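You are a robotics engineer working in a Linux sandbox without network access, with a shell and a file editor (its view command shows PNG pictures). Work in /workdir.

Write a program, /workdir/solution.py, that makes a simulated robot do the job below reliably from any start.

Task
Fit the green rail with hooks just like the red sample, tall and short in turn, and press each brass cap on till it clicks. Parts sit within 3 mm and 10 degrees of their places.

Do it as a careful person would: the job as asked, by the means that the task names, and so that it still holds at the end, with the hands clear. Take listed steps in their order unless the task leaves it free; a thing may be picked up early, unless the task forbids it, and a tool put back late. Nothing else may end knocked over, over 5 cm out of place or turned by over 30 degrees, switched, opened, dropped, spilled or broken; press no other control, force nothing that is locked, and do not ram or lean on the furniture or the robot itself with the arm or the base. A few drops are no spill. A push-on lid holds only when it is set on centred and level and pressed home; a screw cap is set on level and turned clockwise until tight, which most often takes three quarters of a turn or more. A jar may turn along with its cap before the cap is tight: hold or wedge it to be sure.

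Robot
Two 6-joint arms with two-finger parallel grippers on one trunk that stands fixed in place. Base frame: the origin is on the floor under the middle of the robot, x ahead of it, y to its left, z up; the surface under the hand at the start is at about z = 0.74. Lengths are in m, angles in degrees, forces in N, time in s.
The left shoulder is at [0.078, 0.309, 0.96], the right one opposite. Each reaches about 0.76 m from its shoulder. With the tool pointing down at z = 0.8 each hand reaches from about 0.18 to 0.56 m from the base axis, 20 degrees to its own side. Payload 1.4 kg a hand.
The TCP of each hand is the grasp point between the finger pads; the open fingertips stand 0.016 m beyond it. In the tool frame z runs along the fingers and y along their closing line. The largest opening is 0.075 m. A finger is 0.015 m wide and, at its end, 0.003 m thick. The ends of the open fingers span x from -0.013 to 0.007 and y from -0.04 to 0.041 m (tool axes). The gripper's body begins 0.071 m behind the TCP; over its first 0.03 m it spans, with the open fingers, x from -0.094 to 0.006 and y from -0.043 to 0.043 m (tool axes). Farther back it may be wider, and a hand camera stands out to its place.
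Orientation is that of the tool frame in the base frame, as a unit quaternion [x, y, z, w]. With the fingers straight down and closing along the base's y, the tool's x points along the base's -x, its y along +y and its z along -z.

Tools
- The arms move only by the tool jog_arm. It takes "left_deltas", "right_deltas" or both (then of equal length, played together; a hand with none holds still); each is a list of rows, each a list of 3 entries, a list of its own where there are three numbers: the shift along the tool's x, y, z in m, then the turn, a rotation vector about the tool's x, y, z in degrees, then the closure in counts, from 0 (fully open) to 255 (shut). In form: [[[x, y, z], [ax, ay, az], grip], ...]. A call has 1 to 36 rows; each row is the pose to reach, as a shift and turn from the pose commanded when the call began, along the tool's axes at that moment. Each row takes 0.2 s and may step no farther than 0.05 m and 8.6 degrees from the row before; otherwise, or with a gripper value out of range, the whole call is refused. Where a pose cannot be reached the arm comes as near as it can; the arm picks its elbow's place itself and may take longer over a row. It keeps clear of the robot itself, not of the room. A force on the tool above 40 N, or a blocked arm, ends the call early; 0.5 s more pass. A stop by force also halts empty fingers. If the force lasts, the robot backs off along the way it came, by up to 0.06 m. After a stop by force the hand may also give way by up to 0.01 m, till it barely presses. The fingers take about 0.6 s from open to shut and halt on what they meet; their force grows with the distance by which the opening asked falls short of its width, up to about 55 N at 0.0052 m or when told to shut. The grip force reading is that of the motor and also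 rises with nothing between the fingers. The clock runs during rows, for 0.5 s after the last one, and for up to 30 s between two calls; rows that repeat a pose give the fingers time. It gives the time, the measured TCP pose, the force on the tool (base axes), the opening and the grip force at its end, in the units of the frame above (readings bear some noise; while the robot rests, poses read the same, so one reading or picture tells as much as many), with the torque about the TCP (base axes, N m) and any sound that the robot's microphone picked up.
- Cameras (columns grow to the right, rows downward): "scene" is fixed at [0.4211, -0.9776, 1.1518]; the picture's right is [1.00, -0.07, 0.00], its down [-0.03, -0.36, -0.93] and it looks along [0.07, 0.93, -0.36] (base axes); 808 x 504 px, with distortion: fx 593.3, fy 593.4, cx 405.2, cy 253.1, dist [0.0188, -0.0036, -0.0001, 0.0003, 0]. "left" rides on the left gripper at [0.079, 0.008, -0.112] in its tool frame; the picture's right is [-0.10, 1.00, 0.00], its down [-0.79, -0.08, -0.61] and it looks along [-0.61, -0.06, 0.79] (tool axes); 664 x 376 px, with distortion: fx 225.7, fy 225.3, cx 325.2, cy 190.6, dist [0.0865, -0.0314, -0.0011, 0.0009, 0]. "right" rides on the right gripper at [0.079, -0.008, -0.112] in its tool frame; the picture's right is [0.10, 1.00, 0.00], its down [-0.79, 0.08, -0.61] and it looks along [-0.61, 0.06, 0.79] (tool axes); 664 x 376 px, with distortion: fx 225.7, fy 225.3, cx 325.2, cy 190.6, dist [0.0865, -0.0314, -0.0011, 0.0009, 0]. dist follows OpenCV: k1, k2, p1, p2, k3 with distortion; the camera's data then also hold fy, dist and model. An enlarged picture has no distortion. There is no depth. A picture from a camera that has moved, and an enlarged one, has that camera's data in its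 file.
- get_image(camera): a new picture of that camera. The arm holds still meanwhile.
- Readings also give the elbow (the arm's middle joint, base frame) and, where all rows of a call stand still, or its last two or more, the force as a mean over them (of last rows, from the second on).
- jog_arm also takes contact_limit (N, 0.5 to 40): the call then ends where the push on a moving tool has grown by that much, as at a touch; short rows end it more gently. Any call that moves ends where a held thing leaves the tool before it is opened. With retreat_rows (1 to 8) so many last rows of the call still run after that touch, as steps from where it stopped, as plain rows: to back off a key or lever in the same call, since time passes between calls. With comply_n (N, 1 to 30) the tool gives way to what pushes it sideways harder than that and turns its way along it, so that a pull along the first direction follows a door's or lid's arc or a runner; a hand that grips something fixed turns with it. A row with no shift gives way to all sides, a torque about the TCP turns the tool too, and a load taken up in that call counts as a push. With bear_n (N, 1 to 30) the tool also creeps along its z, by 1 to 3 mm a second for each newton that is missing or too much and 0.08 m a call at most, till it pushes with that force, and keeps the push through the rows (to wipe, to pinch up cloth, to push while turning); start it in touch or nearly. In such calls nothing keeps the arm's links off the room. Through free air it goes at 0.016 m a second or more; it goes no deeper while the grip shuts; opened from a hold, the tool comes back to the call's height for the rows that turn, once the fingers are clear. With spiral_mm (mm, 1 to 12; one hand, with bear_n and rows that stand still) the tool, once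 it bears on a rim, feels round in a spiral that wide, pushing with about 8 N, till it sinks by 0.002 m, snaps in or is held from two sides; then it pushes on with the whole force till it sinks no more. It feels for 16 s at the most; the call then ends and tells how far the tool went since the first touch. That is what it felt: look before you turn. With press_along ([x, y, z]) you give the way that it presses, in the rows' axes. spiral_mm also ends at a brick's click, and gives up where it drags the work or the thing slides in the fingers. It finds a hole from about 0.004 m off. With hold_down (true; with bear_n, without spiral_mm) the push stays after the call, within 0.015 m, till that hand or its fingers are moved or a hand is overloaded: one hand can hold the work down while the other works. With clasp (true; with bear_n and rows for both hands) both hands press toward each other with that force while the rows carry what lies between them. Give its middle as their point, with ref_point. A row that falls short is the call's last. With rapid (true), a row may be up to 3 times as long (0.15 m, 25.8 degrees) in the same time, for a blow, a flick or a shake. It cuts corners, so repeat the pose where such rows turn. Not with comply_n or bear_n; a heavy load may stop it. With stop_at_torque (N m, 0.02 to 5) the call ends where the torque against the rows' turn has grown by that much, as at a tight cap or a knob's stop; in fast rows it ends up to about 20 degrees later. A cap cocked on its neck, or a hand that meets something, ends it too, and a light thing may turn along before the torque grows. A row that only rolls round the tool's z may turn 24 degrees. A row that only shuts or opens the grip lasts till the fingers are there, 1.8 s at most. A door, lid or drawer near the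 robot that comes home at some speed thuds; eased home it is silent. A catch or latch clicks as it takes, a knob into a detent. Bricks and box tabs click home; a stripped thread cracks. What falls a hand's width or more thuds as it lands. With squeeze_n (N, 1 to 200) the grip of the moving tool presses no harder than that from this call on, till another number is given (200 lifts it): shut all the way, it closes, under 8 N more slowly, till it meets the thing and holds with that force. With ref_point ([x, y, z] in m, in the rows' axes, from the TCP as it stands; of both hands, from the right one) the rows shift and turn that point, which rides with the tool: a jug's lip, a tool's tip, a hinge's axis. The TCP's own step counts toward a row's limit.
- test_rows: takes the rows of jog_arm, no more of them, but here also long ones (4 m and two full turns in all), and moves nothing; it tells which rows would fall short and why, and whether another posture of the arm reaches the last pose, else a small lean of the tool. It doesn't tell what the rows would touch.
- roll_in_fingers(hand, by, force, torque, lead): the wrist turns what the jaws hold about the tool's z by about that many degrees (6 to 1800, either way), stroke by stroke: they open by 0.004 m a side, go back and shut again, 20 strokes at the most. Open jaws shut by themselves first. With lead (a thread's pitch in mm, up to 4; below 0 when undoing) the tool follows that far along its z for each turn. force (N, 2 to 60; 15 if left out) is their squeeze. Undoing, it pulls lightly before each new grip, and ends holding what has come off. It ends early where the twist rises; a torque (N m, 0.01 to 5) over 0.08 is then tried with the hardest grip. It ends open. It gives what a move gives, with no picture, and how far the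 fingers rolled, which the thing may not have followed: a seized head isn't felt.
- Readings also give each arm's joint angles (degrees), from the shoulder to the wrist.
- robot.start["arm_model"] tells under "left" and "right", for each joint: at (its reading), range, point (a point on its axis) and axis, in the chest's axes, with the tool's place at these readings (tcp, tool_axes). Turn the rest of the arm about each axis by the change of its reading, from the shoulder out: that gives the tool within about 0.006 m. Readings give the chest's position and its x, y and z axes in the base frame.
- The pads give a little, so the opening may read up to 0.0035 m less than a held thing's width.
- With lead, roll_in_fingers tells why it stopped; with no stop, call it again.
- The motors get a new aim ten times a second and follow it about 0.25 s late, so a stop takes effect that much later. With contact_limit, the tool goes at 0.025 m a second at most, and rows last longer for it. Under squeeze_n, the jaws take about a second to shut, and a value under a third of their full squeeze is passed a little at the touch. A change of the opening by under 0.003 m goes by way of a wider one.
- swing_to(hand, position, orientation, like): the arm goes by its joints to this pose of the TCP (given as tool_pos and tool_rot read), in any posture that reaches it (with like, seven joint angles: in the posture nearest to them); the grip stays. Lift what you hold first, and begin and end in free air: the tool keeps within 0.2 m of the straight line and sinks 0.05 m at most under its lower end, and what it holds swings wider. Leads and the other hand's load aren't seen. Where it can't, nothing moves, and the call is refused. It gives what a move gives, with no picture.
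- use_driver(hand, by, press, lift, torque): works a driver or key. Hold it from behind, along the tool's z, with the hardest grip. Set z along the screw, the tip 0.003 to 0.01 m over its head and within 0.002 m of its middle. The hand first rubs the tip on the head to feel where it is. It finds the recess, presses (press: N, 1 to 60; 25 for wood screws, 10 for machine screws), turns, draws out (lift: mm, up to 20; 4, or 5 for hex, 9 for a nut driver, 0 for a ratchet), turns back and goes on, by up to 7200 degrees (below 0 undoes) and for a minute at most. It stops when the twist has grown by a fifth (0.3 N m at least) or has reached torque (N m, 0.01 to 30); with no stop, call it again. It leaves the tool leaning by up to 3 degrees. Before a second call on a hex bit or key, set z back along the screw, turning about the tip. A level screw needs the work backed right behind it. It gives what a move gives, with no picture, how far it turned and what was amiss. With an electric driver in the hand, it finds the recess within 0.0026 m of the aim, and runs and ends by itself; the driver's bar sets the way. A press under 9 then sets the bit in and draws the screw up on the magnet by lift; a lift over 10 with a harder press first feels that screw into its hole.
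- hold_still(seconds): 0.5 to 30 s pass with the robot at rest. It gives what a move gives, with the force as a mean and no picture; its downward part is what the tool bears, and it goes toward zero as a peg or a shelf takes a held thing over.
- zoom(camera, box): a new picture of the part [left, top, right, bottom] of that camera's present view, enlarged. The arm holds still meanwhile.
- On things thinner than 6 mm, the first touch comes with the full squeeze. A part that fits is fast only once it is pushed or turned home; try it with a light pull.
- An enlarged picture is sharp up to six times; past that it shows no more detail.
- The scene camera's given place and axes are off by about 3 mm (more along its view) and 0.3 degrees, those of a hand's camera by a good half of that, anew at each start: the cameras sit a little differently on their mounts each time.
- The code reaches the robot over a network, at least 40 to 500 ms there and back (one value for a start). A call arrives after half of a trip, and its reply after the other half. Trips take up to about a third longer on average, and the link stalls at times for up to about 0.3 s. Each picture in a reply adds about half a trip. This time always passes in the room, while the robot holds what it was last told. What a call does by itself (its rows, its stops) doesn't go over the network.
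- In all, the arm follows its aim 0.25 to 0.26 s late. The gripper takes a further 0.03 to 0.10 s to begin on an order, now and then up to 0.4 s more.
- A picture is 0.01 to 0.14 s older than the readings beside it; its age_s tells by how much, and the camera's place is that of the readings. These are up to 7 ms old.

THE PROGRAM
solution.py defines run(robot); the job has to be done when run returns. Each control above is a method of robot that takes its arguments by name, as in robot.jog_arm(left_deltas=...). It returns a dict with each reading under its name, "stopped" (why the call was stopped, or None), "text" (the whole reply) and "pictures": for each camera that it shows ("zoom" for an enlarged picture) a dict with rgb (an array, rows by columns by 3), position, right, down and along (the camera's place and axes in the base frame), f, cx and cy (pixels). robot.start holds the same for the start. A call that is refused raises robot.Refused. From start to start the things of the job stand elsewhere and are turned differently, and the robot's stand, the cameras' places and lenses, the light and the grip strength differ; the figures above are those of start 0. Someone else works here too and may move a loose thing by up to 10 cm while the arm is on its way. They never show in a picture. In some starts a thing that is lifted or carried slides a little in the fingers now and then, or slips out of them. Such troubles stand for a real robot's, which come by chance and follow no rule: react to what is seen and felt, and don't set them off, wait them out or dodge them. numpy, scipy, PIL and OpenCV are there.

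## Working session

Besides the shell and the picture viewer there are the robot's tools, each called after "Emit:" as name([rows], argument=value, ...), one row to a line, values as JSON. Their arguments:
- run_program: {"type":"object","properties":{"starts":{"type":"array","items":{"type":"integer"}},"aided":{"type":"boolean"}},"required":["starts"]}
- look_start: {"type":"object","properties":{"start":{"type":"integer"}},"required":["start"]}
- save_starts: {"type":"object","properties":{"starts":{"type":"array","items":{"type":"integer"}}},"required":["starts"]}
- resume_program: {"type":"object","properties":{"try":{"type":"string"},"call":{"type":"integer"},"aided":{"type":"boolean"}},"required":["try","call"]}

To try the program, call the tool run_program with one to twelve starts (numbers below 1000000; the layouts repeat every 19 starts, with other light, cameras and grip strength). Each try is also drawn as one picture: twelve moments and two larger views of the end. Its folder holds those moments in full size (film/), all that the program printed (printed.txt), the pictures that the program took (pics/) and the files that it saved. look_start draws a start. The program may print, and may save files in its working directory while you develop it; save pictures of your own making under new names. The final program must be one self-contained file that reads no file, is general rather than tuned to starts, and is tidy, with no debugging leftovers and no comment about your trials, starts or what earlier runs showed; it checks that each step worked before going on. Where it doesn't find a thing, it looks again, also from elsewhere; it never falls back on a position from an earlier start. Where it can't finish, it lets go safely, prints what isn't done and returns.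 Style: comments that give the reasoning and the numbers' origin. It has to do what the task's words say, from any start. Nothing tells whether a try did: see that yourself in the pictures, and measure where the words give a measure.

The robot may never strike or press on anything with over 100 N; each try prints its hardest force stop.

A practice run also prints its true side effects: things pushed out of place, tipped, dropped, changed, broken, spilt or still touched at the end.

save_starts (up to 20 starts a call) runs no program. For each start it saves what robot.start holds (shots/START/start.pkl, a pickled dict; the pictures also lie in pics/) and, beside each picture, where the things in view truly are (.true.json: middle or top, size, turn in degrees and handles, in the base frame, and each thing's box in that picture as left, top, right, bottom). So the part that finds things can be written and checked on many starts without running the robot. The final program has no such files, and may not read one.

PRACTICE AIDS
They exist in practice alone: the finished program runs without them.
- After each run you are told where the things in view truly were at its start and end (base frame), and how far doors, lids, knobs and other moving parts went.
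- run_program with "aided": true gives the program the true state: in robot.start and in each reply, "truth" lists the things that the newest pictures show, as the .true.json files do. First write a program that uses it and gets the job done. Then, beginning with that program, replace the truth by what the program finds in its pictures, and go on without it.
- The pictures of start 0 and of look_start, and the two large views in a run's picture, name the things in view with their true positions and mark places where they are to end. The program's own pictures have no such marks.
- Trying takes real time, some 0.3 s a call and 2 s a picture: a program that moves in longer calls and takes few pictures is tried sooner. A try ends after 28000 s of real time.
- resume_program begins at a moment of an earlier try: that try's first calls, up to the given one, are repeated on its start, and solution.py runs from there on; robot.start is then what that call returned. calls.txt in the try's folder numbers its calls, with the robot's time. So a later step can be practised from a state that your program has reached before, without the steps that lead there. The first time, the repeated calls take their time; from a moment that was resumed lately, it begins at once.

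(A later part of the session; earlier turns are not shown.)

```bash
cd /workdir && cat src/08_handling.py
```

```text
# ---------------------------------------------------------------- handling

SLACKS = (13 * MM, 7 * MM)                   # how much wider than a part the fingers open: usually, and in a crowd
TOUCH, PRESS = 3, 24                         # N; a cap clicks at about 10 and slides in the fingers at about 28
ATTEMPTS = 14                                # moves for one seat, with detours and mishaps, before it is given up

# How far a pose may be off before a fit; for a held part in the tool's axes, where it slides in x and z.
AS_PLANNED = np.r_[np.full(3, 1.5 * MM), np.full(3, 2 * DEG)]
AS_GRIPPED = np.r_[np.full(3, 0.6 * MM), np.full(3, 1 * DEG)]
AFTER_SLIDE = np.r_[np.array([6, 2, 6]) * MM, np.array([8, 15, 8]) * DEG]
AFTER_FLAT_SLIDE = np.r_[np.array([6, 0.6, 6]) * MM, np.array([1, 15, 1]) * DEG]
IN_OTHER_HAND = np.r_[np.full(3, 4 * MM), np.full(3, DEG)]
ON_STUD = np.r_[np.array([3, 3, 0.7]) * MM, np.full(3, 6 * DEG)]
WIDE = (10, 8, 6, 4, 3, 2, 1.5, 1, 1)


def followed(old, new):
    """The new pose of a part; for a cap, without any spin round its axis since the old one."""
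    if old.shape is not CAP:
        return new
    return pose(new[:3, 3], rot(np.cross(old.pose[:3, 2], new[:3, 2])) @ old.pose[:3, :3])


def sighted(picture, part, spread, reaches=WIDE[3:], axes=np.eye(3)):
    """A part that is about where it is thought to be, as a picture shows it."""
    seen = Part(part.shape, followed(part, refine(part.shape, picture, part.pose, spread, reaches, axes)), part.rest)
    seen.match = part.shape.match(picture, seen.pose)
    log("   sighted", picture, part, seen.pose, seen.match)
    return seen


def merged(picture, part, seen):
    """The pose as seen, but at the mean of both distances: its size tells that no better than was known."""
    sight = unit(part.centre - picture.camera[:3, 3])
    return shifted(seen.pose, sight * dot(part.centre - seen.centre, sight) / 2)


class Job(Workplace):
    upset = 0                                # mishaps that have yet to be cleared up

    def run(self):
        self.prepare()
        self.take_stock()
        attempts = dict.fromkeys(self.seats, 0)
        while True:
            # The hooks go on in their order along the rail, and then a cap on each.
            todo = [goal for goal in self.seats if goal not in self.table.fitted and attempts[goal] < ATTEMPTS
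                    and (goal.shape is not CAP or self.hook_under(goal) in self.table.fitted)]
            if not todo:
                return
            attempts[todo[0]] += 1
            try:
                if self.upset:
                    self.recover()
                    attempts[todo[0]] -= 1
                elif not self.advance(todo[0]):
                    attempts[todo[0]] += 4
            except (Failed, self.robot.Refused) as trouble:
                log("TROUBLE", trouble)
                self.table.mishaps.append(self.busy.tool)
                self.upset += 1
                if self.upset > 5:
                    raise
                print(f"Trying again: {trouble}.")

    def hook_under(self, cap):
        return self.seats[self.seats.index(cap) - 5]

    def advance(self, goal):
        """Make one move toward filling a seat. False if there is none to make."""
        move = self.next_move(goal)
        if move is None:
            log("NOMOVE", self.seats.index(goal))
            for part in self.table.loose:
                part.sure = False
            self.lost = 0
            self.take_stock(goal.centre)
            return False
        log("MOVE", self.seats.index(goal), move.arm.side, move.part.shape.name, move.part.rest, move.part.centre * 1000, "w", round(move.width * 1000), "lean", round(np.arccos(-move.tool[2, 2]) / DEG), "->", move.result and move.result.rest, move.result and move.result.centre * 1000)
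        self.pick(move)
        if move.result is goal:
            self.fit(move.arm, goal, move.opening)
        else:
            arm = move.arm if move.result else self.hand_over(move.arm)
            self.take_stock(self.set_down(arm, move.result))
        return True

    def next_move(self, goal):
        """Share the parts out among the seats so that few need a detour, and plan for this seat's part."""
        parts = [part for part in self.table.loose if part.shape is goal.shape]
        seats = [other for other in self.seats if other.shape is goal.shape and other not in self.table.fitted]
        if not parts:
            return None
        takes, gives = (np.array([Stop(self.arms, part).costs.min(1).ravel() for part in group])
                        for group in (parts, seats))
        costs = np.minimum((takes[:, None] + gives).min(2), MOVE_COST)
        costs += 10 * cdist([part.centre for part in parts], [other.centre for other in seats]) ** 2
        costs[linear_sum_assignment(costs)] = 0
        parts = [parts[row] for row in costs[:, seats.index(goal)].argsort()]
        # If none of them can go, something is in the way: put that aside.
        blockers = [other for other in self.table.loose
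                    if any(0 < np.linalg.norm(other.centre - part.centre) < 0.07 for part in parts + [goal])]
        on_seat = [other for other in blockers if cdist(other.points, goal.points).min() < 4 * MM]
        # A cap that leans would be held some degrees askew and might not click, so it is set down level first.
        wishes = [(part, None if part.shape is CAP and part.rest != "upright" else goal)
                  for part in parts if on_seat in ([], [part])]
        wishes += [(other, None) for other in on_seat + blockers]
        for leeway, (part, target), slack in product((0.0, STRETCH), wishes, SLACKS):
            toppled = part.shape is CAP and part.pose[2, 2] < 0.3
            move = toppled and plan_turning(self.arms, self.table, part, slack)
            move = move or plan(self.arms, self.table, part, target, slack, leeway)
            if move:
                return move
        return None

    def pick(self, move):
        """Take a part, after checking that it still lies as planned."""
        arm, old = move.arm, move.part
        self.use(arm)
        arm.travel(arm.raised(move.tool))
        self.table.observe(arm.look(old.centre, 3.0))
        part = min([part for part in self.table.loose if part.shape is old.shape],
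                   key=lambda part: np.linalg.norm(part.centre - old.centre), default=None)
        if not part or np.linalg.norm(part.centre - old.centre) > 15 * MM or part.pose[:3, 2] @ old.pose[:3, 2] < 0.96:
            raise Failed(f"the {old.shape.name} is not as it was")
        part.pose = followed(old, part.pose)
        grip = inv(old.pose) @ move.tool
        if arm.room(part.pose @ grip) < DEG or apart(old.pose, part.pose)[1] > 15 * DEG:
            raise Failed(f"the {old.shape.name} cannot be reached as planned")
        tools = (part.pose @ grip)[None]
        if (least_gap(tools, move.opening, self.table.obstacles(part))[0] < 0.2 * MM
                or ground_gap(self.rail, tools, move.opening)[0] < -2 * MM):
            raise Failed("something is in the way of the fingers")
        arm.open_to(move.opening)
        over = arm.raised(part.pose @ grip, part.points[:, 2].max() + 5 * MM)
        arm.move(over)
        picture = arm.look(part.centre, 3.2)
        seen = sighted(picture, part, AS_PLANNED)
        if seen.match < STILL_THERE:
            raise Failed(f"the {part.shape.name} has been moved")
        seen.pose = merged(picture, part, seen)
        # A cap's round outline tells little of its tilt, so that is kept.
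        frame = shifted(part.pose, seen.centre - part.centre) if part.shape is CAP else seen.pose
        tool = frame @ grip
        arm.settle(shifted(tool, Z * (over - tool)[2, 3]), 1.2 * MM)
        arm.move(tool, 0.008)
        arm.settle(tool)
        self.table.loose.remove(part)
        arm.take(part.shape, frame, move.width, tool)
        arm.rise()
        arm.check_grip()

    @staticmethod
    def check_held(arm):
        """Measure how the part lies in the fingers. False if it has slid, or if that is unclear."""
        arm.check_grip()
        part = arm.carried
        picture = arm.look(part.centre, 3.2)
        # A hook that is held across has its sides flat on the pads, and can only slide along them.
        flat = picture.dark_wire = part.shape is not CAP and arm.opening > part.shape.width - 4 * MM
        firm = sighted(picture, part, AS_GRIPPED, WIDE[5:], arm.tool[:3, :3])
        slid = sighted(picture, part, AFTER_FLAT_SLIDE if flat else AFTER_SLIDE, WIDE, arm.tool[:3, :3])
        # A shift along the line of sight shows only in the part's size, so it counts less.
        sight, shifts = unit(part.centre - picture.camera[:3, 3]), slid.points - part.points
        shift = np.linalg.norm(shifts - 0.6 * np.outer(shifts @ sight, sight), axis=1).max()
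        moved = shift > 2.5 * MM and slid.match > max(firm.match + 0.07, 0.55)
        arm.held.pose = inv(arm.tool) @ (slid.pose if moved else merged(picture, part, firm))
        log("   SLID" if moved else "   firm" if firm.match > STILL_THERE else "   UNCLEAR")
        return not moved and firm.match > STILL_THERE

    def hand_over(self, giver):
        """Pass an upside-down cap to the other hand, which takes it from the dome's side. Returns that arm."""
        taker = self.other(giver)
        tool, grip = plan_handover(giver, taker)
        giver.travel(tool)
        self.check_held(giver)
        cap = giver.carried
        taker.set_opening(CAP.width + 18 * MM)
        taker.travel(cap.pose @ grip @ pose(-Z * 0.07))
        for distance in (25 * MM, 0):
            cap = sighted(taker.look(cap.centre, 3.2), cap, IN_OTHER_HAND, WIDE)
            if cap.match < CAP.least_match:
                raise Failed("the cap is not to be seen in the other hand")
            taker.move(cap.pose @ grip @ pose(-Z * distance), 0.008)
        taker.settle(cap.pose @ grip)
        taker.take(CAP, cap.pose, CAP.width, cap.pose @ grip)
        self.busy = taker
        self.withdraw(giver)
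        self.check_held(taker)
        return taker

    def withdraw(self, arm):
        """Take an arm out of the way; from the other hand's cap it first backs off along its fingers."""
        if apart(arm.tool, self.other(arm).tool)[0] < 0.1:
            arm.held = None
            arm.open_to(CAP.width + 18 * MM)
            arm.move(arm.tool @ pose(-Z * 0.06), 0.01)
        self.park(arm)

    def set_down(self, arm, wish=None):
        """Set the held part down as wished or, if it has slid too far for that, on any free spot. Returns the place."""
        for attempt in range(4):
            part, tool = plan_set_down(arm, self.table, wish)
            if attempt and apart(arm.tool, arm.raised(tool))[0] < 0.03:
                break
            arm.travel(arm.raised(tool))
            self.check_held(arm)
        arm.move(shifted(tool, Z * 13 * MM))
        arm.lower(26 * MM, TOUCH, blind=6 * MM)
        arm.let_go(part.shape.width + SLACKS[0])
        self.table.loose.append(part)
        self.table.observe(arm.look(part.centre, 3.0))
        return part.centre

    def fit(self, arm, goal, opening):
        """Put the held part on its stud, and check that it is home."""
        arm.travel(arm.raised(release_pose(arm, self.table, goal, opening)))
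        picture = arm.look(goal.centre, 2.0)
        arm.calibration.learn(picture, self.rail, self.bare_studs, (4, 3, 2, 2))
        if not self.check_held(arm):
            raise Failed(f"the {goal.shape.name} has slid in the fingers")
        tool = release_pose(arm, self.table, goal, opening)
        if goal.shape is CAP:
            hook = self.hook_under(goal)
            if picture.shows(hook.points).mean() > 0.5 and sighted(picture, hook, AS_PLANNED).match < 0.25:
                raise Failed("the hook has left its stud")
            clicks = arm.clicks
            try:
                self.press_on(arm, tool)
            finally:
                # Whatever else happens, a cap that has clicked is fast, and lifting it would lift the rail.
                if arm.clicks > clicks:
                    arm.held = None
                    self.table.fitted.append(goal)
            arm.let_go(opening)
        else:
            self.line_up(arm, tool)
            arm.lower(17 * MM, TOUCH, blind=STUD_Z - GROOVE_Z)
            arm.let_go(opening)
            if not (self.is_seated(arm, goal) or self.recheck(goal)):
                raise Failed(f"the {goal.shape.name} is not seated")
            self.table.fitted.append(goal)

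    @staticmethod
    def line_up(arm, tool):
        """Come to rest with a hook 4 mm over the stud's tip, a cap 6; from there on only the height changes."""
        over = shifted(tool, Z * (STUD_Z - GROOVE_Z + 4 * MM))
        arm.move(over)
        arm.resync()
        arm.settle(over, 0.6 * MM)
        log("   over", (arm.tool - over)[:3, 3] * 1000, arm.look(arm.carried.centre, 3.2), arm.carried)

    def press_on(self, arm, tool):
        """Lower the held cap onto its stud and press till it clicks."""
        # Its distance from the camera is what is known worst. So if it lands on the stud's tip,
        # which is 6.6 mm over its seat, try that way to and fro by about the hole's catch.
        away = unit((tool[:3, :3] @ SIGHT) * [1, 1, 0])
        clicks, idle = arm.clicks, arm.push
        for last, offset in enumerate((0, -2.5 * MM, 2.5 * MM, 0), -3):
            self.line_up(arm, shifted(tool, away * offset))
            arm.lower(17 * MM, TOUCH, 1.5 * MM, blind=3 * MM)
            if last == 0 or arm.clicks > clicks or (arm.tool - tool)[2, 3] < 4.5 * MM:
                break
            log("   HIGH", (arm.tool - tool)[2, 3] * 1000)
        if arm.clicks == clicks:
            arm.lower(14 * MM, PRESS, 2 * MM)
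        if arm.clicks == clicks:
            raise Failed("the cap did not click")
        arm.lower(2 * MM, PRESS, 2 * MM)
        arm.ease(idle)

    @staticmethod
    def is_seated(arm, hook):
        seen = sighted(arm.look(hook.centre, 3.2), hook, ON_STUD)
        # The task allows 3 mm and 10 degrees; a wire that rests on the groove's edge tilts a hook by 7.
        in_place = np.linalg.norm(seen.centre - hook.centre) < 2.6 * MM and apart(seen.pose, hook.pose)[1] < 5 * DEG
        return in_place and seen.match > hook.shape.least_match

    def recheck(self, hook):
        """Whether a hook is seen to be seated from any of three sides."""
        arms = (self.aim(hook.centre, 0.235, [heading]) for heading in (-40, 40, 0))
        return any(arm and self.is_seated(arm, hook) for arm in arms)

    def empty_hands(self):
        """Set down what is still held, and lift the hands clear."""
        arm = self.busy
        self.withdraw(self.other(arm))
        if arm.held:
            arm.rise()
            self.set_down(arm)
        else:
            arm.let_go(arm.opening + 8 * MM)

    def recover(self):
        """After a mishap: empty hands, and a fresh look at all that it may have upset."""
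        place = apply(self.table.mishaps[-1], Z * TIP_Z) * [1, 1, 0] + Z * BOARD_Z
        self.empty_hands()
        for hook, cap in zip(self.seats, self.seats[5:]):
            loose = hook in self.table.fitted and cap not in self.table.fitted
            if loose and np.linalg.norm(hook.centre - place) < 0.07 and not self.recheck(hook):
                self.table.fitted.remove(hook)
        for part in self.table.near(place, 0.07):
            part.sure, part.pictures = False, []
        self.view(place, 0.26, [0], 2.2, self.busy)
        self.take_stock(place)
        self.upset = 0

    def finish(self):
        """Leave the hands empty and clear, and tell what is not done."""
        for _ in range(3):
            try:
                if self.busy:
                    self.empty_hands()
                    self.park(self.busy)
                break
            except (Failed, self.robot.Refused) as trouble:
                print(f"While clearing the hands: {trouble}.")
        if not self.seats:
            print("Not done: no part is fitted.")
        for index, goal in enumerate(self.seats):
            if goal not in self.table.fitted:
                print(f"Not done: the {goal.shape.name} on stud {index % 5 + 1} from the right.")


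def run(robot):
    job = Job(robot)
    try:
        job.run()
    except (Failed, robot.Refused) as trouble:
        print(f"Stopped: {trouble}.")
    finally:
        job.finish()
```

View /workdir/runs/027_start1006/film.png

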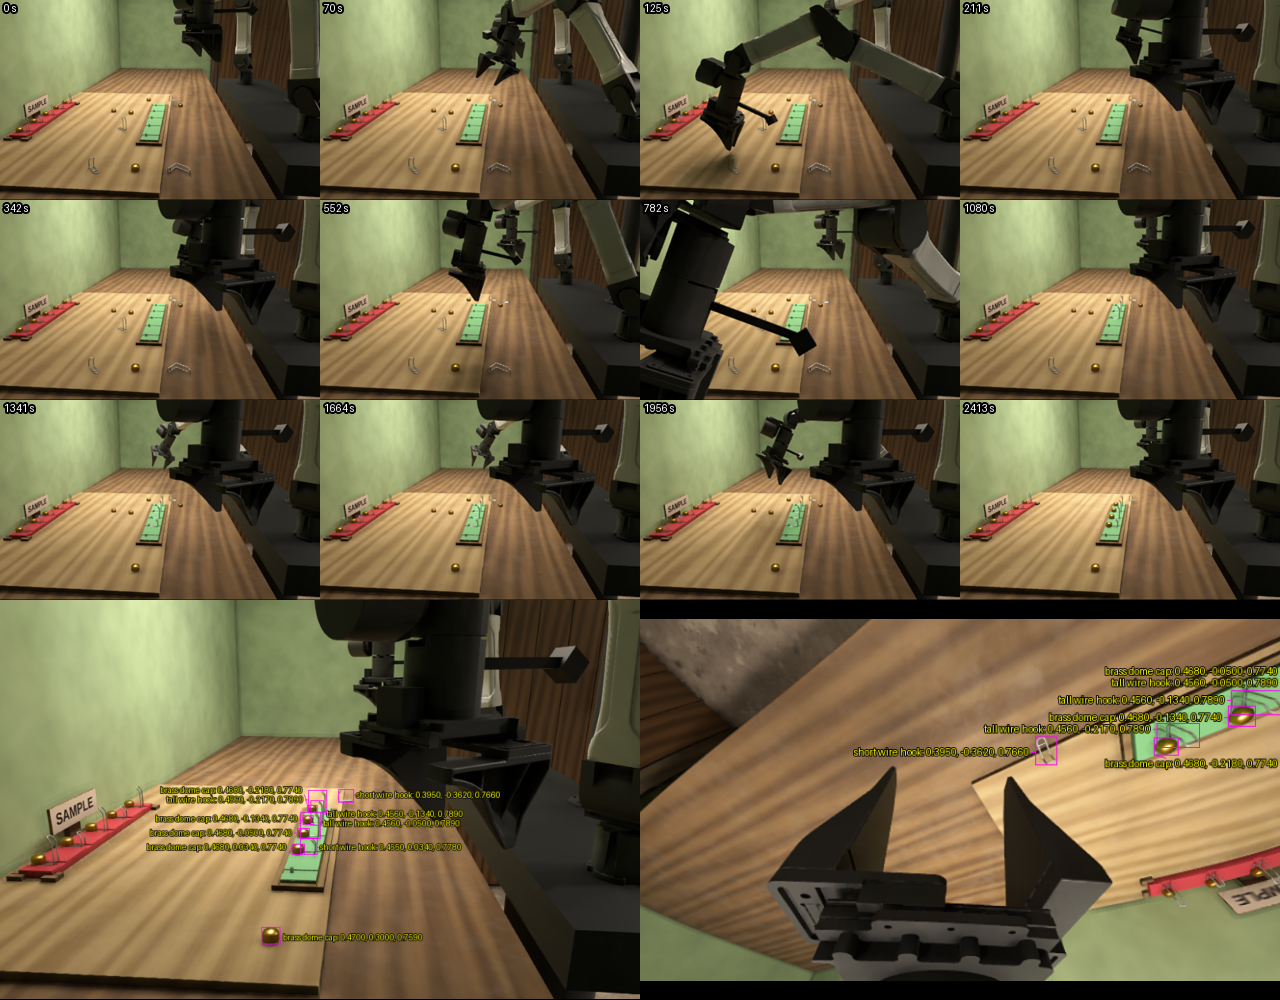

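```bash
cd /workdir && cat src/04_arm.py
```

```text
# ---------------------------------------------------------------- arms

class Linkage:
    """Closed-form kinematics: a turret, three parallel hinges, a sideways hinge and a roll."""

    def __init__(self, start, side):
        model, chest = start["arm_model"][side], np.array(start["chest position"])
        real = [0, 1, 3, 4, 5, 6]                        # the third of the seven entries is a dummy
        points, axes = np.array(model["point"])[real] + chest, np.array(model["axis"])[real]
        tool = pose(model["tcp"] + chest, np.array(model["tool_axes"]).T)
        wrist = points[5] + axes[5] * dot(points[4] - points[5], axes[5])
        self.base = np.r_[points[0, :2], points[1, 2]]
        self.lengths = np.linalg.norm(np.diff([self.base, *points[1:4], wrist], axis=0), axis=1)
        self.wrist = apply(inv(tool), wrist)
        now = self.angles(tool)
        signs = np.sign(dot(self.chain(now)[1], axes))
        travel = (np.array(model["range"])[real] - np.array(model["at"])[real, None]) * DEG
        self.low, self.high = np.sort(now[:, None] + signs[:, None] * travel, axis=1).T
        self.low[2] = 14 * DEG                           # a straighter elbow is near the singular pose

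    def angles(self, tool):
        """Joint angles, elbow up, for one or many tool poses. Out of reach, the elbow is straight."""
        offset, upper, lower, drop = self.lengths
        wrist, z = apply(tool, self.wrist) - self.base, tool[..., :3, 2]
        out = unit(wrist * [1, 1, 0])
        hinge = np.cross(Z, out)
        cross = unit(np.cross(hinge, z))
        link = np.cross(cross, hinge)
        r, h = dot(wrist - drop * link, out) - offset, (wrist - drop * link)[..., 2]
        elbow = np.arccos(np.clip((r ** 2 + h ** 2 - upper ** 2 - lower ** 2) / (2 * upper * lower), -1, 1))
        shoulder = np.arctan2(r, h) - np.arctan2(lower * np.sin(elbow), upper + lower * np.cos(elbow))
        sideways = np.arcsin(np.clip(dot(z, hinge), -1, 1))
        pitch = np.pi - np.arctan2(dot(link, out), -link[..., 2]) - shoulder - elbow
        roll = np.arctan2(dot(np.cross(cross, tool[..., :3, 0]), z), dot(cross, tool[..., :3, 0]))
        return np.stack([np.arctan2(out[..., 1], out[..., 0]), shoulder, elbow, pitch, sideways, roll], -1)

    def chain(self, angles):
        """The tool's pose, and each joint's axis and a point on it."""
        place, turn, axes, points = self.base, np.eye(3), [], []
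        links = np.r_[self.lengths, 0, 0][:, None] * [X, Z, Z, Z, Z, Z]
        for angle, axis, link in zip(angles, (Z, Y, Y, Y, -X, Z), links):
            axes.append(turn @ axis)
            points.append(place)
            turn = turn @ rot(axis * angle)
            place = place + turn @ link
        return pose(place - turn @ self.wrist, turn), np.array(axes), np.array(points)

    def room(self, angles):
        """The least angle that any joint has left; negative out of reach."""
        return np.minimum(angles - self.low, self.high - angles).min(-1)


class Calibration:
    """A Kalman filter for how far the hand truly is from where the motors say."""
    # What each error may be, in the order of the columns of effects(); sized from fits to rail views.
    SPREAD = np.r_[np.array([2.0, 0.6, 0.6, 2.5, 2.5, 3.5]) * DEG,    # the joints' zeros
                   np.array([0.6, 0.4, 1.0, 0.4]) * DEG,              # their sag under the arm's weight
                   np.full(3, 12 * MM), 0.4 * DEG, 1.0 * DEG,         # the arm's foot against the rail
                   np.full(3, 1.0 * MM), np.full(2, 0.3 * DEG),       # the camera against the hand
                   np.full(3, 0.5 * MM), np.full(3, 0.1 * DEG)]       # the rest, which holds only nearby

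    def __init__(self, linkage):
        self.linkage = linkage
        self.forget()

    def forget(self):
        self.errors, self.covariance = np.zeros(len(self.SPREAD)), np.diag(self.SPREAD ** 2)

    def effects(self, read, centre):
        """The twist of the hand about centre that each error causes."""
        _, axes, points = self.linkage.chain(self.linkage.angles(read))
        tcp, tool_axes = read[:3, 3], read[:3, :3].T

        def turns(about, through):
            return np.c_[np.cross(about, centre - through), about]

        def shifts(along):
            return np.c_[along, np.zeros((3, 3))]

        # Rough masses (kg) of upper arm, forearm, wrist and hand: only the pattern of the torques matters.
        middles = [points[1:3].mean(0), points[2:4].mean(0), points[4], points[4] + 0.06 * tool_axes[2]]
        masses = [1.4, 1.0, 0.7, 0.7]
        torques = [sum(m * np.cross(Z, c - points[j + 1]) @ axes[j + 1] for m, c in zip(masses[j:], middles[j:]))
                   for j in range(4)]
        loads = np.array(torques) / [1.0, 0.8, 0.2, 0.1]              # as shares of their usual size
        joints = turns(axes, points)
        return np.vstack([joints, joints[1:5] * loads[:, None], shifts(np.eye(3)), turns([X, Y], points[0]),
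                          shifts(tool_axes), turns(tool_axes[:2], tcp), shifts(np.eye(3)), turns(np.eye(3), tcp)]).T

    def true(self, read, errors=None):
        twist = self.effects(read, read[:3, 3]) @ (self.errors if errors is None else errors)
        return twisted(read, twist, read[:3, 3])

    def to_read(self, true):
        """What the motors must read for the hand to be truly at a pose."""
        read = true
        for _ in range(3):
            read = true @ inv(self.true(read)) @ read
        return read

    def motor_angles(self, tools):
        """The motors' angles for many true poses at once, by the largest errors only."""
        foot = twisted(np.eye(4), np.r_[self.errors[10:15], 0], self.linkage.base)
        return self.linkage.angles(inv(foot) @ tools) - self.errors[:6]

    def travelled(self, distance):
        """Let the part that holds only nearby fade over some 0.2 m."""
        keep = np.ones(len(self.SPREAD))
        keep[-6:] = np.exp(-distance / 0.2)
        self.errors = self.errors * keep
        self.covariance = self.covariance * np.outer(keep, keep) + np.diag(self.SPREAD ** 2 * (1 - keep ** 2))

    def touched(self, read, point, height):
        """Take in that a point of the hand (tool frame) bears on a surface of a known height."""
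        slope = self.effects(read, apply(read, point))[2]
        miss = height - apply(self.true(read), point)[2]
        log("touch", apply(read, point), "miss", round(miss * 1000, 1), "sigma", round(1000 * np.sqrt(slope @ self.covariance @ slope), 1))
        if abs(miss) > 11 * MM:              # four times the doubt that the views leave: it has met something else
            return
        gain = self.covariance @ slope / (slope @ self.covariance @ slope + (0.4 * MM) ** 2)
        self.errors = self.errors + gain * miss
        self.covariance = self.covariance - np.outer(gain, slope @ self.covariance)

    def learn(self, picture, rail, bare_studs, reaches, guess=None):
        """Take in a picture of the rail, and correct that picture's camera. False if no rail fits."""
        firmness, errors = inv(self.covariance), self.errors if guess is None else guess
        # A narrow rail tells little about the tilt round its length, however many marks it gives.
        doubt = np.diag(np.r_[np.full(3, 0.2 * MM), np.array([0.15, 2.0, 0.15]) * DEG] ** 2)
        fits = False
        for reach in np.array(reaches) * MM:
            picture.camera = self.true(picture.read, errors) @ picture.mount
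            marks = rail_marks(picture, rail, reach, bare_studs)
            found = marks[3] > 0
            if found.sum() < 15:
                break
            centre = marks[0][found].mean(0)
            effects = self.effects(picture.read, centre)
            matrix, vector = normal_equations(picture, marks, centre, reach)
            soften = inv(np.eye(6) * max(1.0, reach / MM / 2) ** 2 + matrix @ doubt)
            total = firmness + effects.T @ soften @ matrix @ effects
            errors = errors + np.linalg.solve(total, firmness @ (self.errors - errors) - effects.T @ soften @ vector)
        else:
            fits = bool(np.median(abs(marks[2][found])) < 0.6 * MM + 0.7 / picture.scale)
        if fits:
            self.errors, self.covariance = errors, inv(total)
        picture.camera = self.true(picture.read) @ picture.mount
        return fits


class Arm:
    """One arm with its camera. Poses that go in and come out are true ones, not the motors' readings."""
    ROW_SHIFT, ROW_TURN = 0.035, 7 * DEG         # per row; jog_arm allows 0.05 m and 8.6 degrees
    STIFFNESS = 2.5 / MM                         # newtons of push for each metre that the arm lags its command

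    def __init__(self, robot, side):
        self.robot, self.side = robot, side
        self.note(robot.start)
        self.sign = 1 if side == "left" else -1
        self.linkage = Linkage(robot.start, side)
        self.calibration = Calibration(self.linkage)
        self.lens = robot.start["pictures"][side]
        self.mount = self.given_mount = inv(self.read) @ camera_pose(self.lens)
        self.gains = np.ones(3, np.float32)
        self.command, self.grip = self.read, 0
        self.held = None                         # a Part, with its pose in the tool frame
        self.gripped = 0.0                       # the opening at which it was taken
        self.clicks = 0

    def note(self, reply):
        """Take in the readings of a reply."""
        turn = Rotation.from_quat(reply[self.side + "_tool_rot"]).as_matrix()
        self.read = pose(reply[self.side + "_tool_pos"], turn)
        self.opening = reply[self.side + "_opening"]
        self.push = reply[self.side + "_ft_force"][2]            # upward on the hand, good to 2 or 3 N

    @property
    def tool(self):
        return self.calibration.true(self.read)

    @property
    def carried(self):
        """The held part, with its pose in the base frame."""
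        return Part(self.held.shape, self.tool @ self.held.pose, "held")

    def room(self, tools):
        return self.linkage.room(self.calibration.motor_angles(tools))

    def paced(self, commands):
        """More rows wherever the elbow moves while it is fairly straight. If its cotangent changes by over
        0.1 a row, the hand can swing centimetres off its readings, and takes a second or two to come back."""
        poses = [self.command] + commands
        elbows = np.maximum(self.linkage.angles(np.array(poses))[:, 2], self.linkage.low[2])
        counts = (abs(np.diff(1 / np.tan(elbows))) / 0.05).astype(int) + 1
        return [step for piece in zip(poses, commands, counts) for step in steps_between(*piece)]

    def play(self, commands, **options):
        """Send poses as rows."""
        commands = self.paced(commands)
        while commands:
            steps = inv(self.command) @ np.array(commands[:36])
            # A row's turn is a rotation vector from the call's start, so a call stays under half a turn.
            steps = steps[np.cumsum(np.linalg.norm(rotvec(steps), axis=1) > 150 * DEG) == 0]
            rows = [[step[:3, 3].tolist(), (rotvec(step) / DEG).tolist(), self.grip] for step in steps]
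            reply = self.robot.jog_arm(**{self.side + "_deltas": rows}, **options)
            self.note(reply)
            distance, angle = apart(self.command, commands[len(rows) - 1])
            self.calibration.travelled(distance + 0.2 * angle)
            self.command, commands = commands[len(rows) - 1], commands[len(rows):]
            self.clicks += bool(re.search("heard:.*(snap|click)", reply["text"]))
            if reply["stopped"] or "out of reach" in reply["text"]:
                self.command = self.read
                if "left the tool" in reply["text"]:
                    self.held = None
                raise Failed(reply["stopped"] or f"the {self.side} arm fell short of a pose")

    def line(self, goal, row_shift):
        """Commands from the present one straight to goal."""
        distance, angle = apart(self.command, goal)
        return steps_between(self.command, goal, int(max(distance / row_shift, angle / self.ROW_TURN)) + 1)

    def move(self, goal, row_shift=0.02):
        """Go straight to a pose; two more rows there let the soft joints come to rest."""
        goal = self.calibration.to_read(goal)
        self.play(self.line(goal, row_shift) + [goal] * 2)

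    def rise(self):
        """Go straight up to the safe height."""
        self.move(self.raised(self.calibration.true(self.command)), 0.012)
        self.resync()

    def resync(self):
        """The robot shifts its aim unasked after a push. In free air the reading shows where it now is."""
        distance, angle = apart(self.command, self.read)
        if distance > 3 * MM or angle > 1.2 * DEG:
            self.command = self.read

    def bottom(self, tool):
        """Height of the lowest point of the hand, with what it holds."""
        points = np.vstack([hand_corners(self.opening)] + ([self.held.points] if self.held else []))
        return apply(tool, points)[:, 2].min()

    def raised(self, tool, height=CLEAR_Z):
        return shifted(tool, Z * max(0.0, height - self.bottom(tool)))

    def travel(self, goal):
        """Go up to the safe height, across and down to a pose. Joints move evenly, so none leaves its range."""
        ends = [self.calibration.true(self.command), goal]
        up, over = (self.calibration.to_read(self.raised(end)) for end in ends)
        goal = self.calibration.to_read(goal)
        first, last = self.linkage.angles(up), self.linkage.angles(over)
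        if min(self.linkage.room(last), self.linkage.room(self.linkage.angles(goal))) < 0:
            raise Failed(f"the {self.side} arm cannot reach a pose")
        floor = min(self.bottom(up), self.bottom(over))
        across = [self.raised(self.linkage.chain(angles)[0], floor) for angles in np.linspace(first, last, 120)]
        commands = self.line(up, 0.025) if apart(self.command, up)[0] > MM else [self.command]
        for step, following in zip(across, across[1:]):
            distance, angle = apart(commands[-1], following)
            if distance > self.ROW_SHIFT or angle > self.ROW_TURN:
                commands.append(step)
        drop = over[:3, 3] - goal[:3, 3]
        count = int(np.ceil(np.linalg.norm(drop) / 0.02))
        commands += [over] + [shifted(goal, drop * i / count) for i in range(count - 1, 0, -1)] + [goal]
        self.play(commands)
        self.resync()

    def settle(self, goal, within=0.7 * MM):
        """Friction leaves the arm up to 2 mm off its command; move the command by what is missing."""
        goal = self.calibration.to_read(goal)
        for attempt in range(8):
            miss = apply(goal, Z * TIP_Z) - apply(self.read, Z * TIP_Z)
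            if np.linalg.norm(miss) < within * (1 + attempt / 10) and apart(self.command, goal)[1] < 0.5 * DEG:
                break
            lead = apply(self.command, Z * TIP_Z) + 0.8 * miss - apply(goal, Z * TIP_Z)
            command = shifted(goal, np.clip(lead, -6 * MM, 6 * MM))
            self.play(self.line(command, 0.02) + [command])

    def lower(self, depth, force, step=1.2 * MM, blind=0.0):
        """Go down by blind, then in steps till the hand pushes with force (N) or a click is heard.
        False if depth runs out first. Friction can feign a small force or lag, so it takes both, or a clear lag."""
        if blind:
            self.play(self.line(shifted(self.command, -Z * blind), 3 * MM))
        push, lag, clicks = self.push, (self.read - self.command)[2, 3], self.clicks
        for _ in range(int(np.ceil((depth - blind) / step))):
            self.play([shifted(self.command, -Z * step)])
            behind = (self.read - self.command)[2, 3] - lag
            log("      lower", round(apply(self.tool, Z * TIP_Z)[2] * 1000, 1), round(behind * 1000, 1), round(self.push - push, 1))
            if self.clicks > clicks or behind > (MM if self.push - push > force else 4 * MM + force / self.STIFFNESS):
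                return True
        return False

    def ease(self, idle):
        """Take back a push, or the hand would spring down as the fingers open. idle: the force read in free air."""
        for _ in range(6):
            if self.push - idle > 5 and (self.read - self.command)[2, 3] > MM:
                self.play([shifted(self.command, Z * 2.5 * MM)])

    def set_opening(self, opening):
        """The opening that the next rows ask for."""
        self.grip = int(round(255 * np.clip(1 - opening / MAX_OPENING, 0, 1)))

    def open_to(self, opening, **options):
        self.set_opening(opening)
        self.play([self.command] * 2, **options)

    def take(self, shape, frame, width, aim):
        """Close the fingers on a part. They centre it, so across them it lies as it would have at the aim."""
        self.open_to(0, squeeze_n=shape.squeeze)
        self.play([self.command])
        log("   shut", round(self.opening * 1000, 1), round(width * 1000, 1), "miss", (self.tool - aim)[:3, 3] * 1000)
        # The pads give by up to 3.5 mm.
        if not max(width - 4.5 * MM, 0.8 * MM) < self.opening < width + 3 * MM:
            raise Failed(f"the fingers missed the {shape.name}")
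        held = inv(self.tool) @ frame
        held[1, 3] = (inv(aim) @ frame)[1, 3]
        self.held, self.gripped = Part(shape, held, "held"), self.opening

    def check_grip(self):
        if self.opening < min(self.gripped / 2, 1.5 * MM):
            self.held = None
            raise Failed("a part has slipped out of the fingers")

    def let_go(self, opening):
        """Open just enough, go straight up, and open wide."""
        self.held = None
        self.open_to(max(opening, self.opening))
        self.rise()
        self.open_to(MAX_OPENING)

    def look(self, point, times):
        """An enlarged picture around a point."""
        direction = apply(inv(self.tool @ self.mount), point)
        shot = self.robot.zoom(camera=self.side, box=zoom_box(self.lens, direction, times))["pictures"]["zoom"]
        # The arm creeps on by up to 2 mm after a move; the picture's camera tells where it is by now.
        self.read = camera_pose(shot) @ inv(self.given_mount)
        picture = Picture(shot, self.tool @ self.mount, self.gains, direction[2])
        picture.read, picture.mount = self.read, self.mount
        picture.hide_hand(self.tool, self.opening)
        return picture

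    def measure_mount(self):
        """How far the camera is off its given place, from where it sees the fingertips; None if unclear."""
        tips, tool = Fingertips(self.opening), self.tool
        picture = self.look(apply(tool, tips.centre), 4)
        picture.clear[:] = 1
        seen = refine(tips, picture, tool, np.r_[np.full(3, 3 * MM), np.full(3, 1e-5)], (6, 6, 4, 3, 2, 1, 1))
        _, _, offsets, weights = tips.marks(picture, seen, MM)
        return apply(inv(seen), tool[:3, 3]) if np.mean(weights * (abs(offsets) < 0.4 * MM)) > 0.75 else None
```

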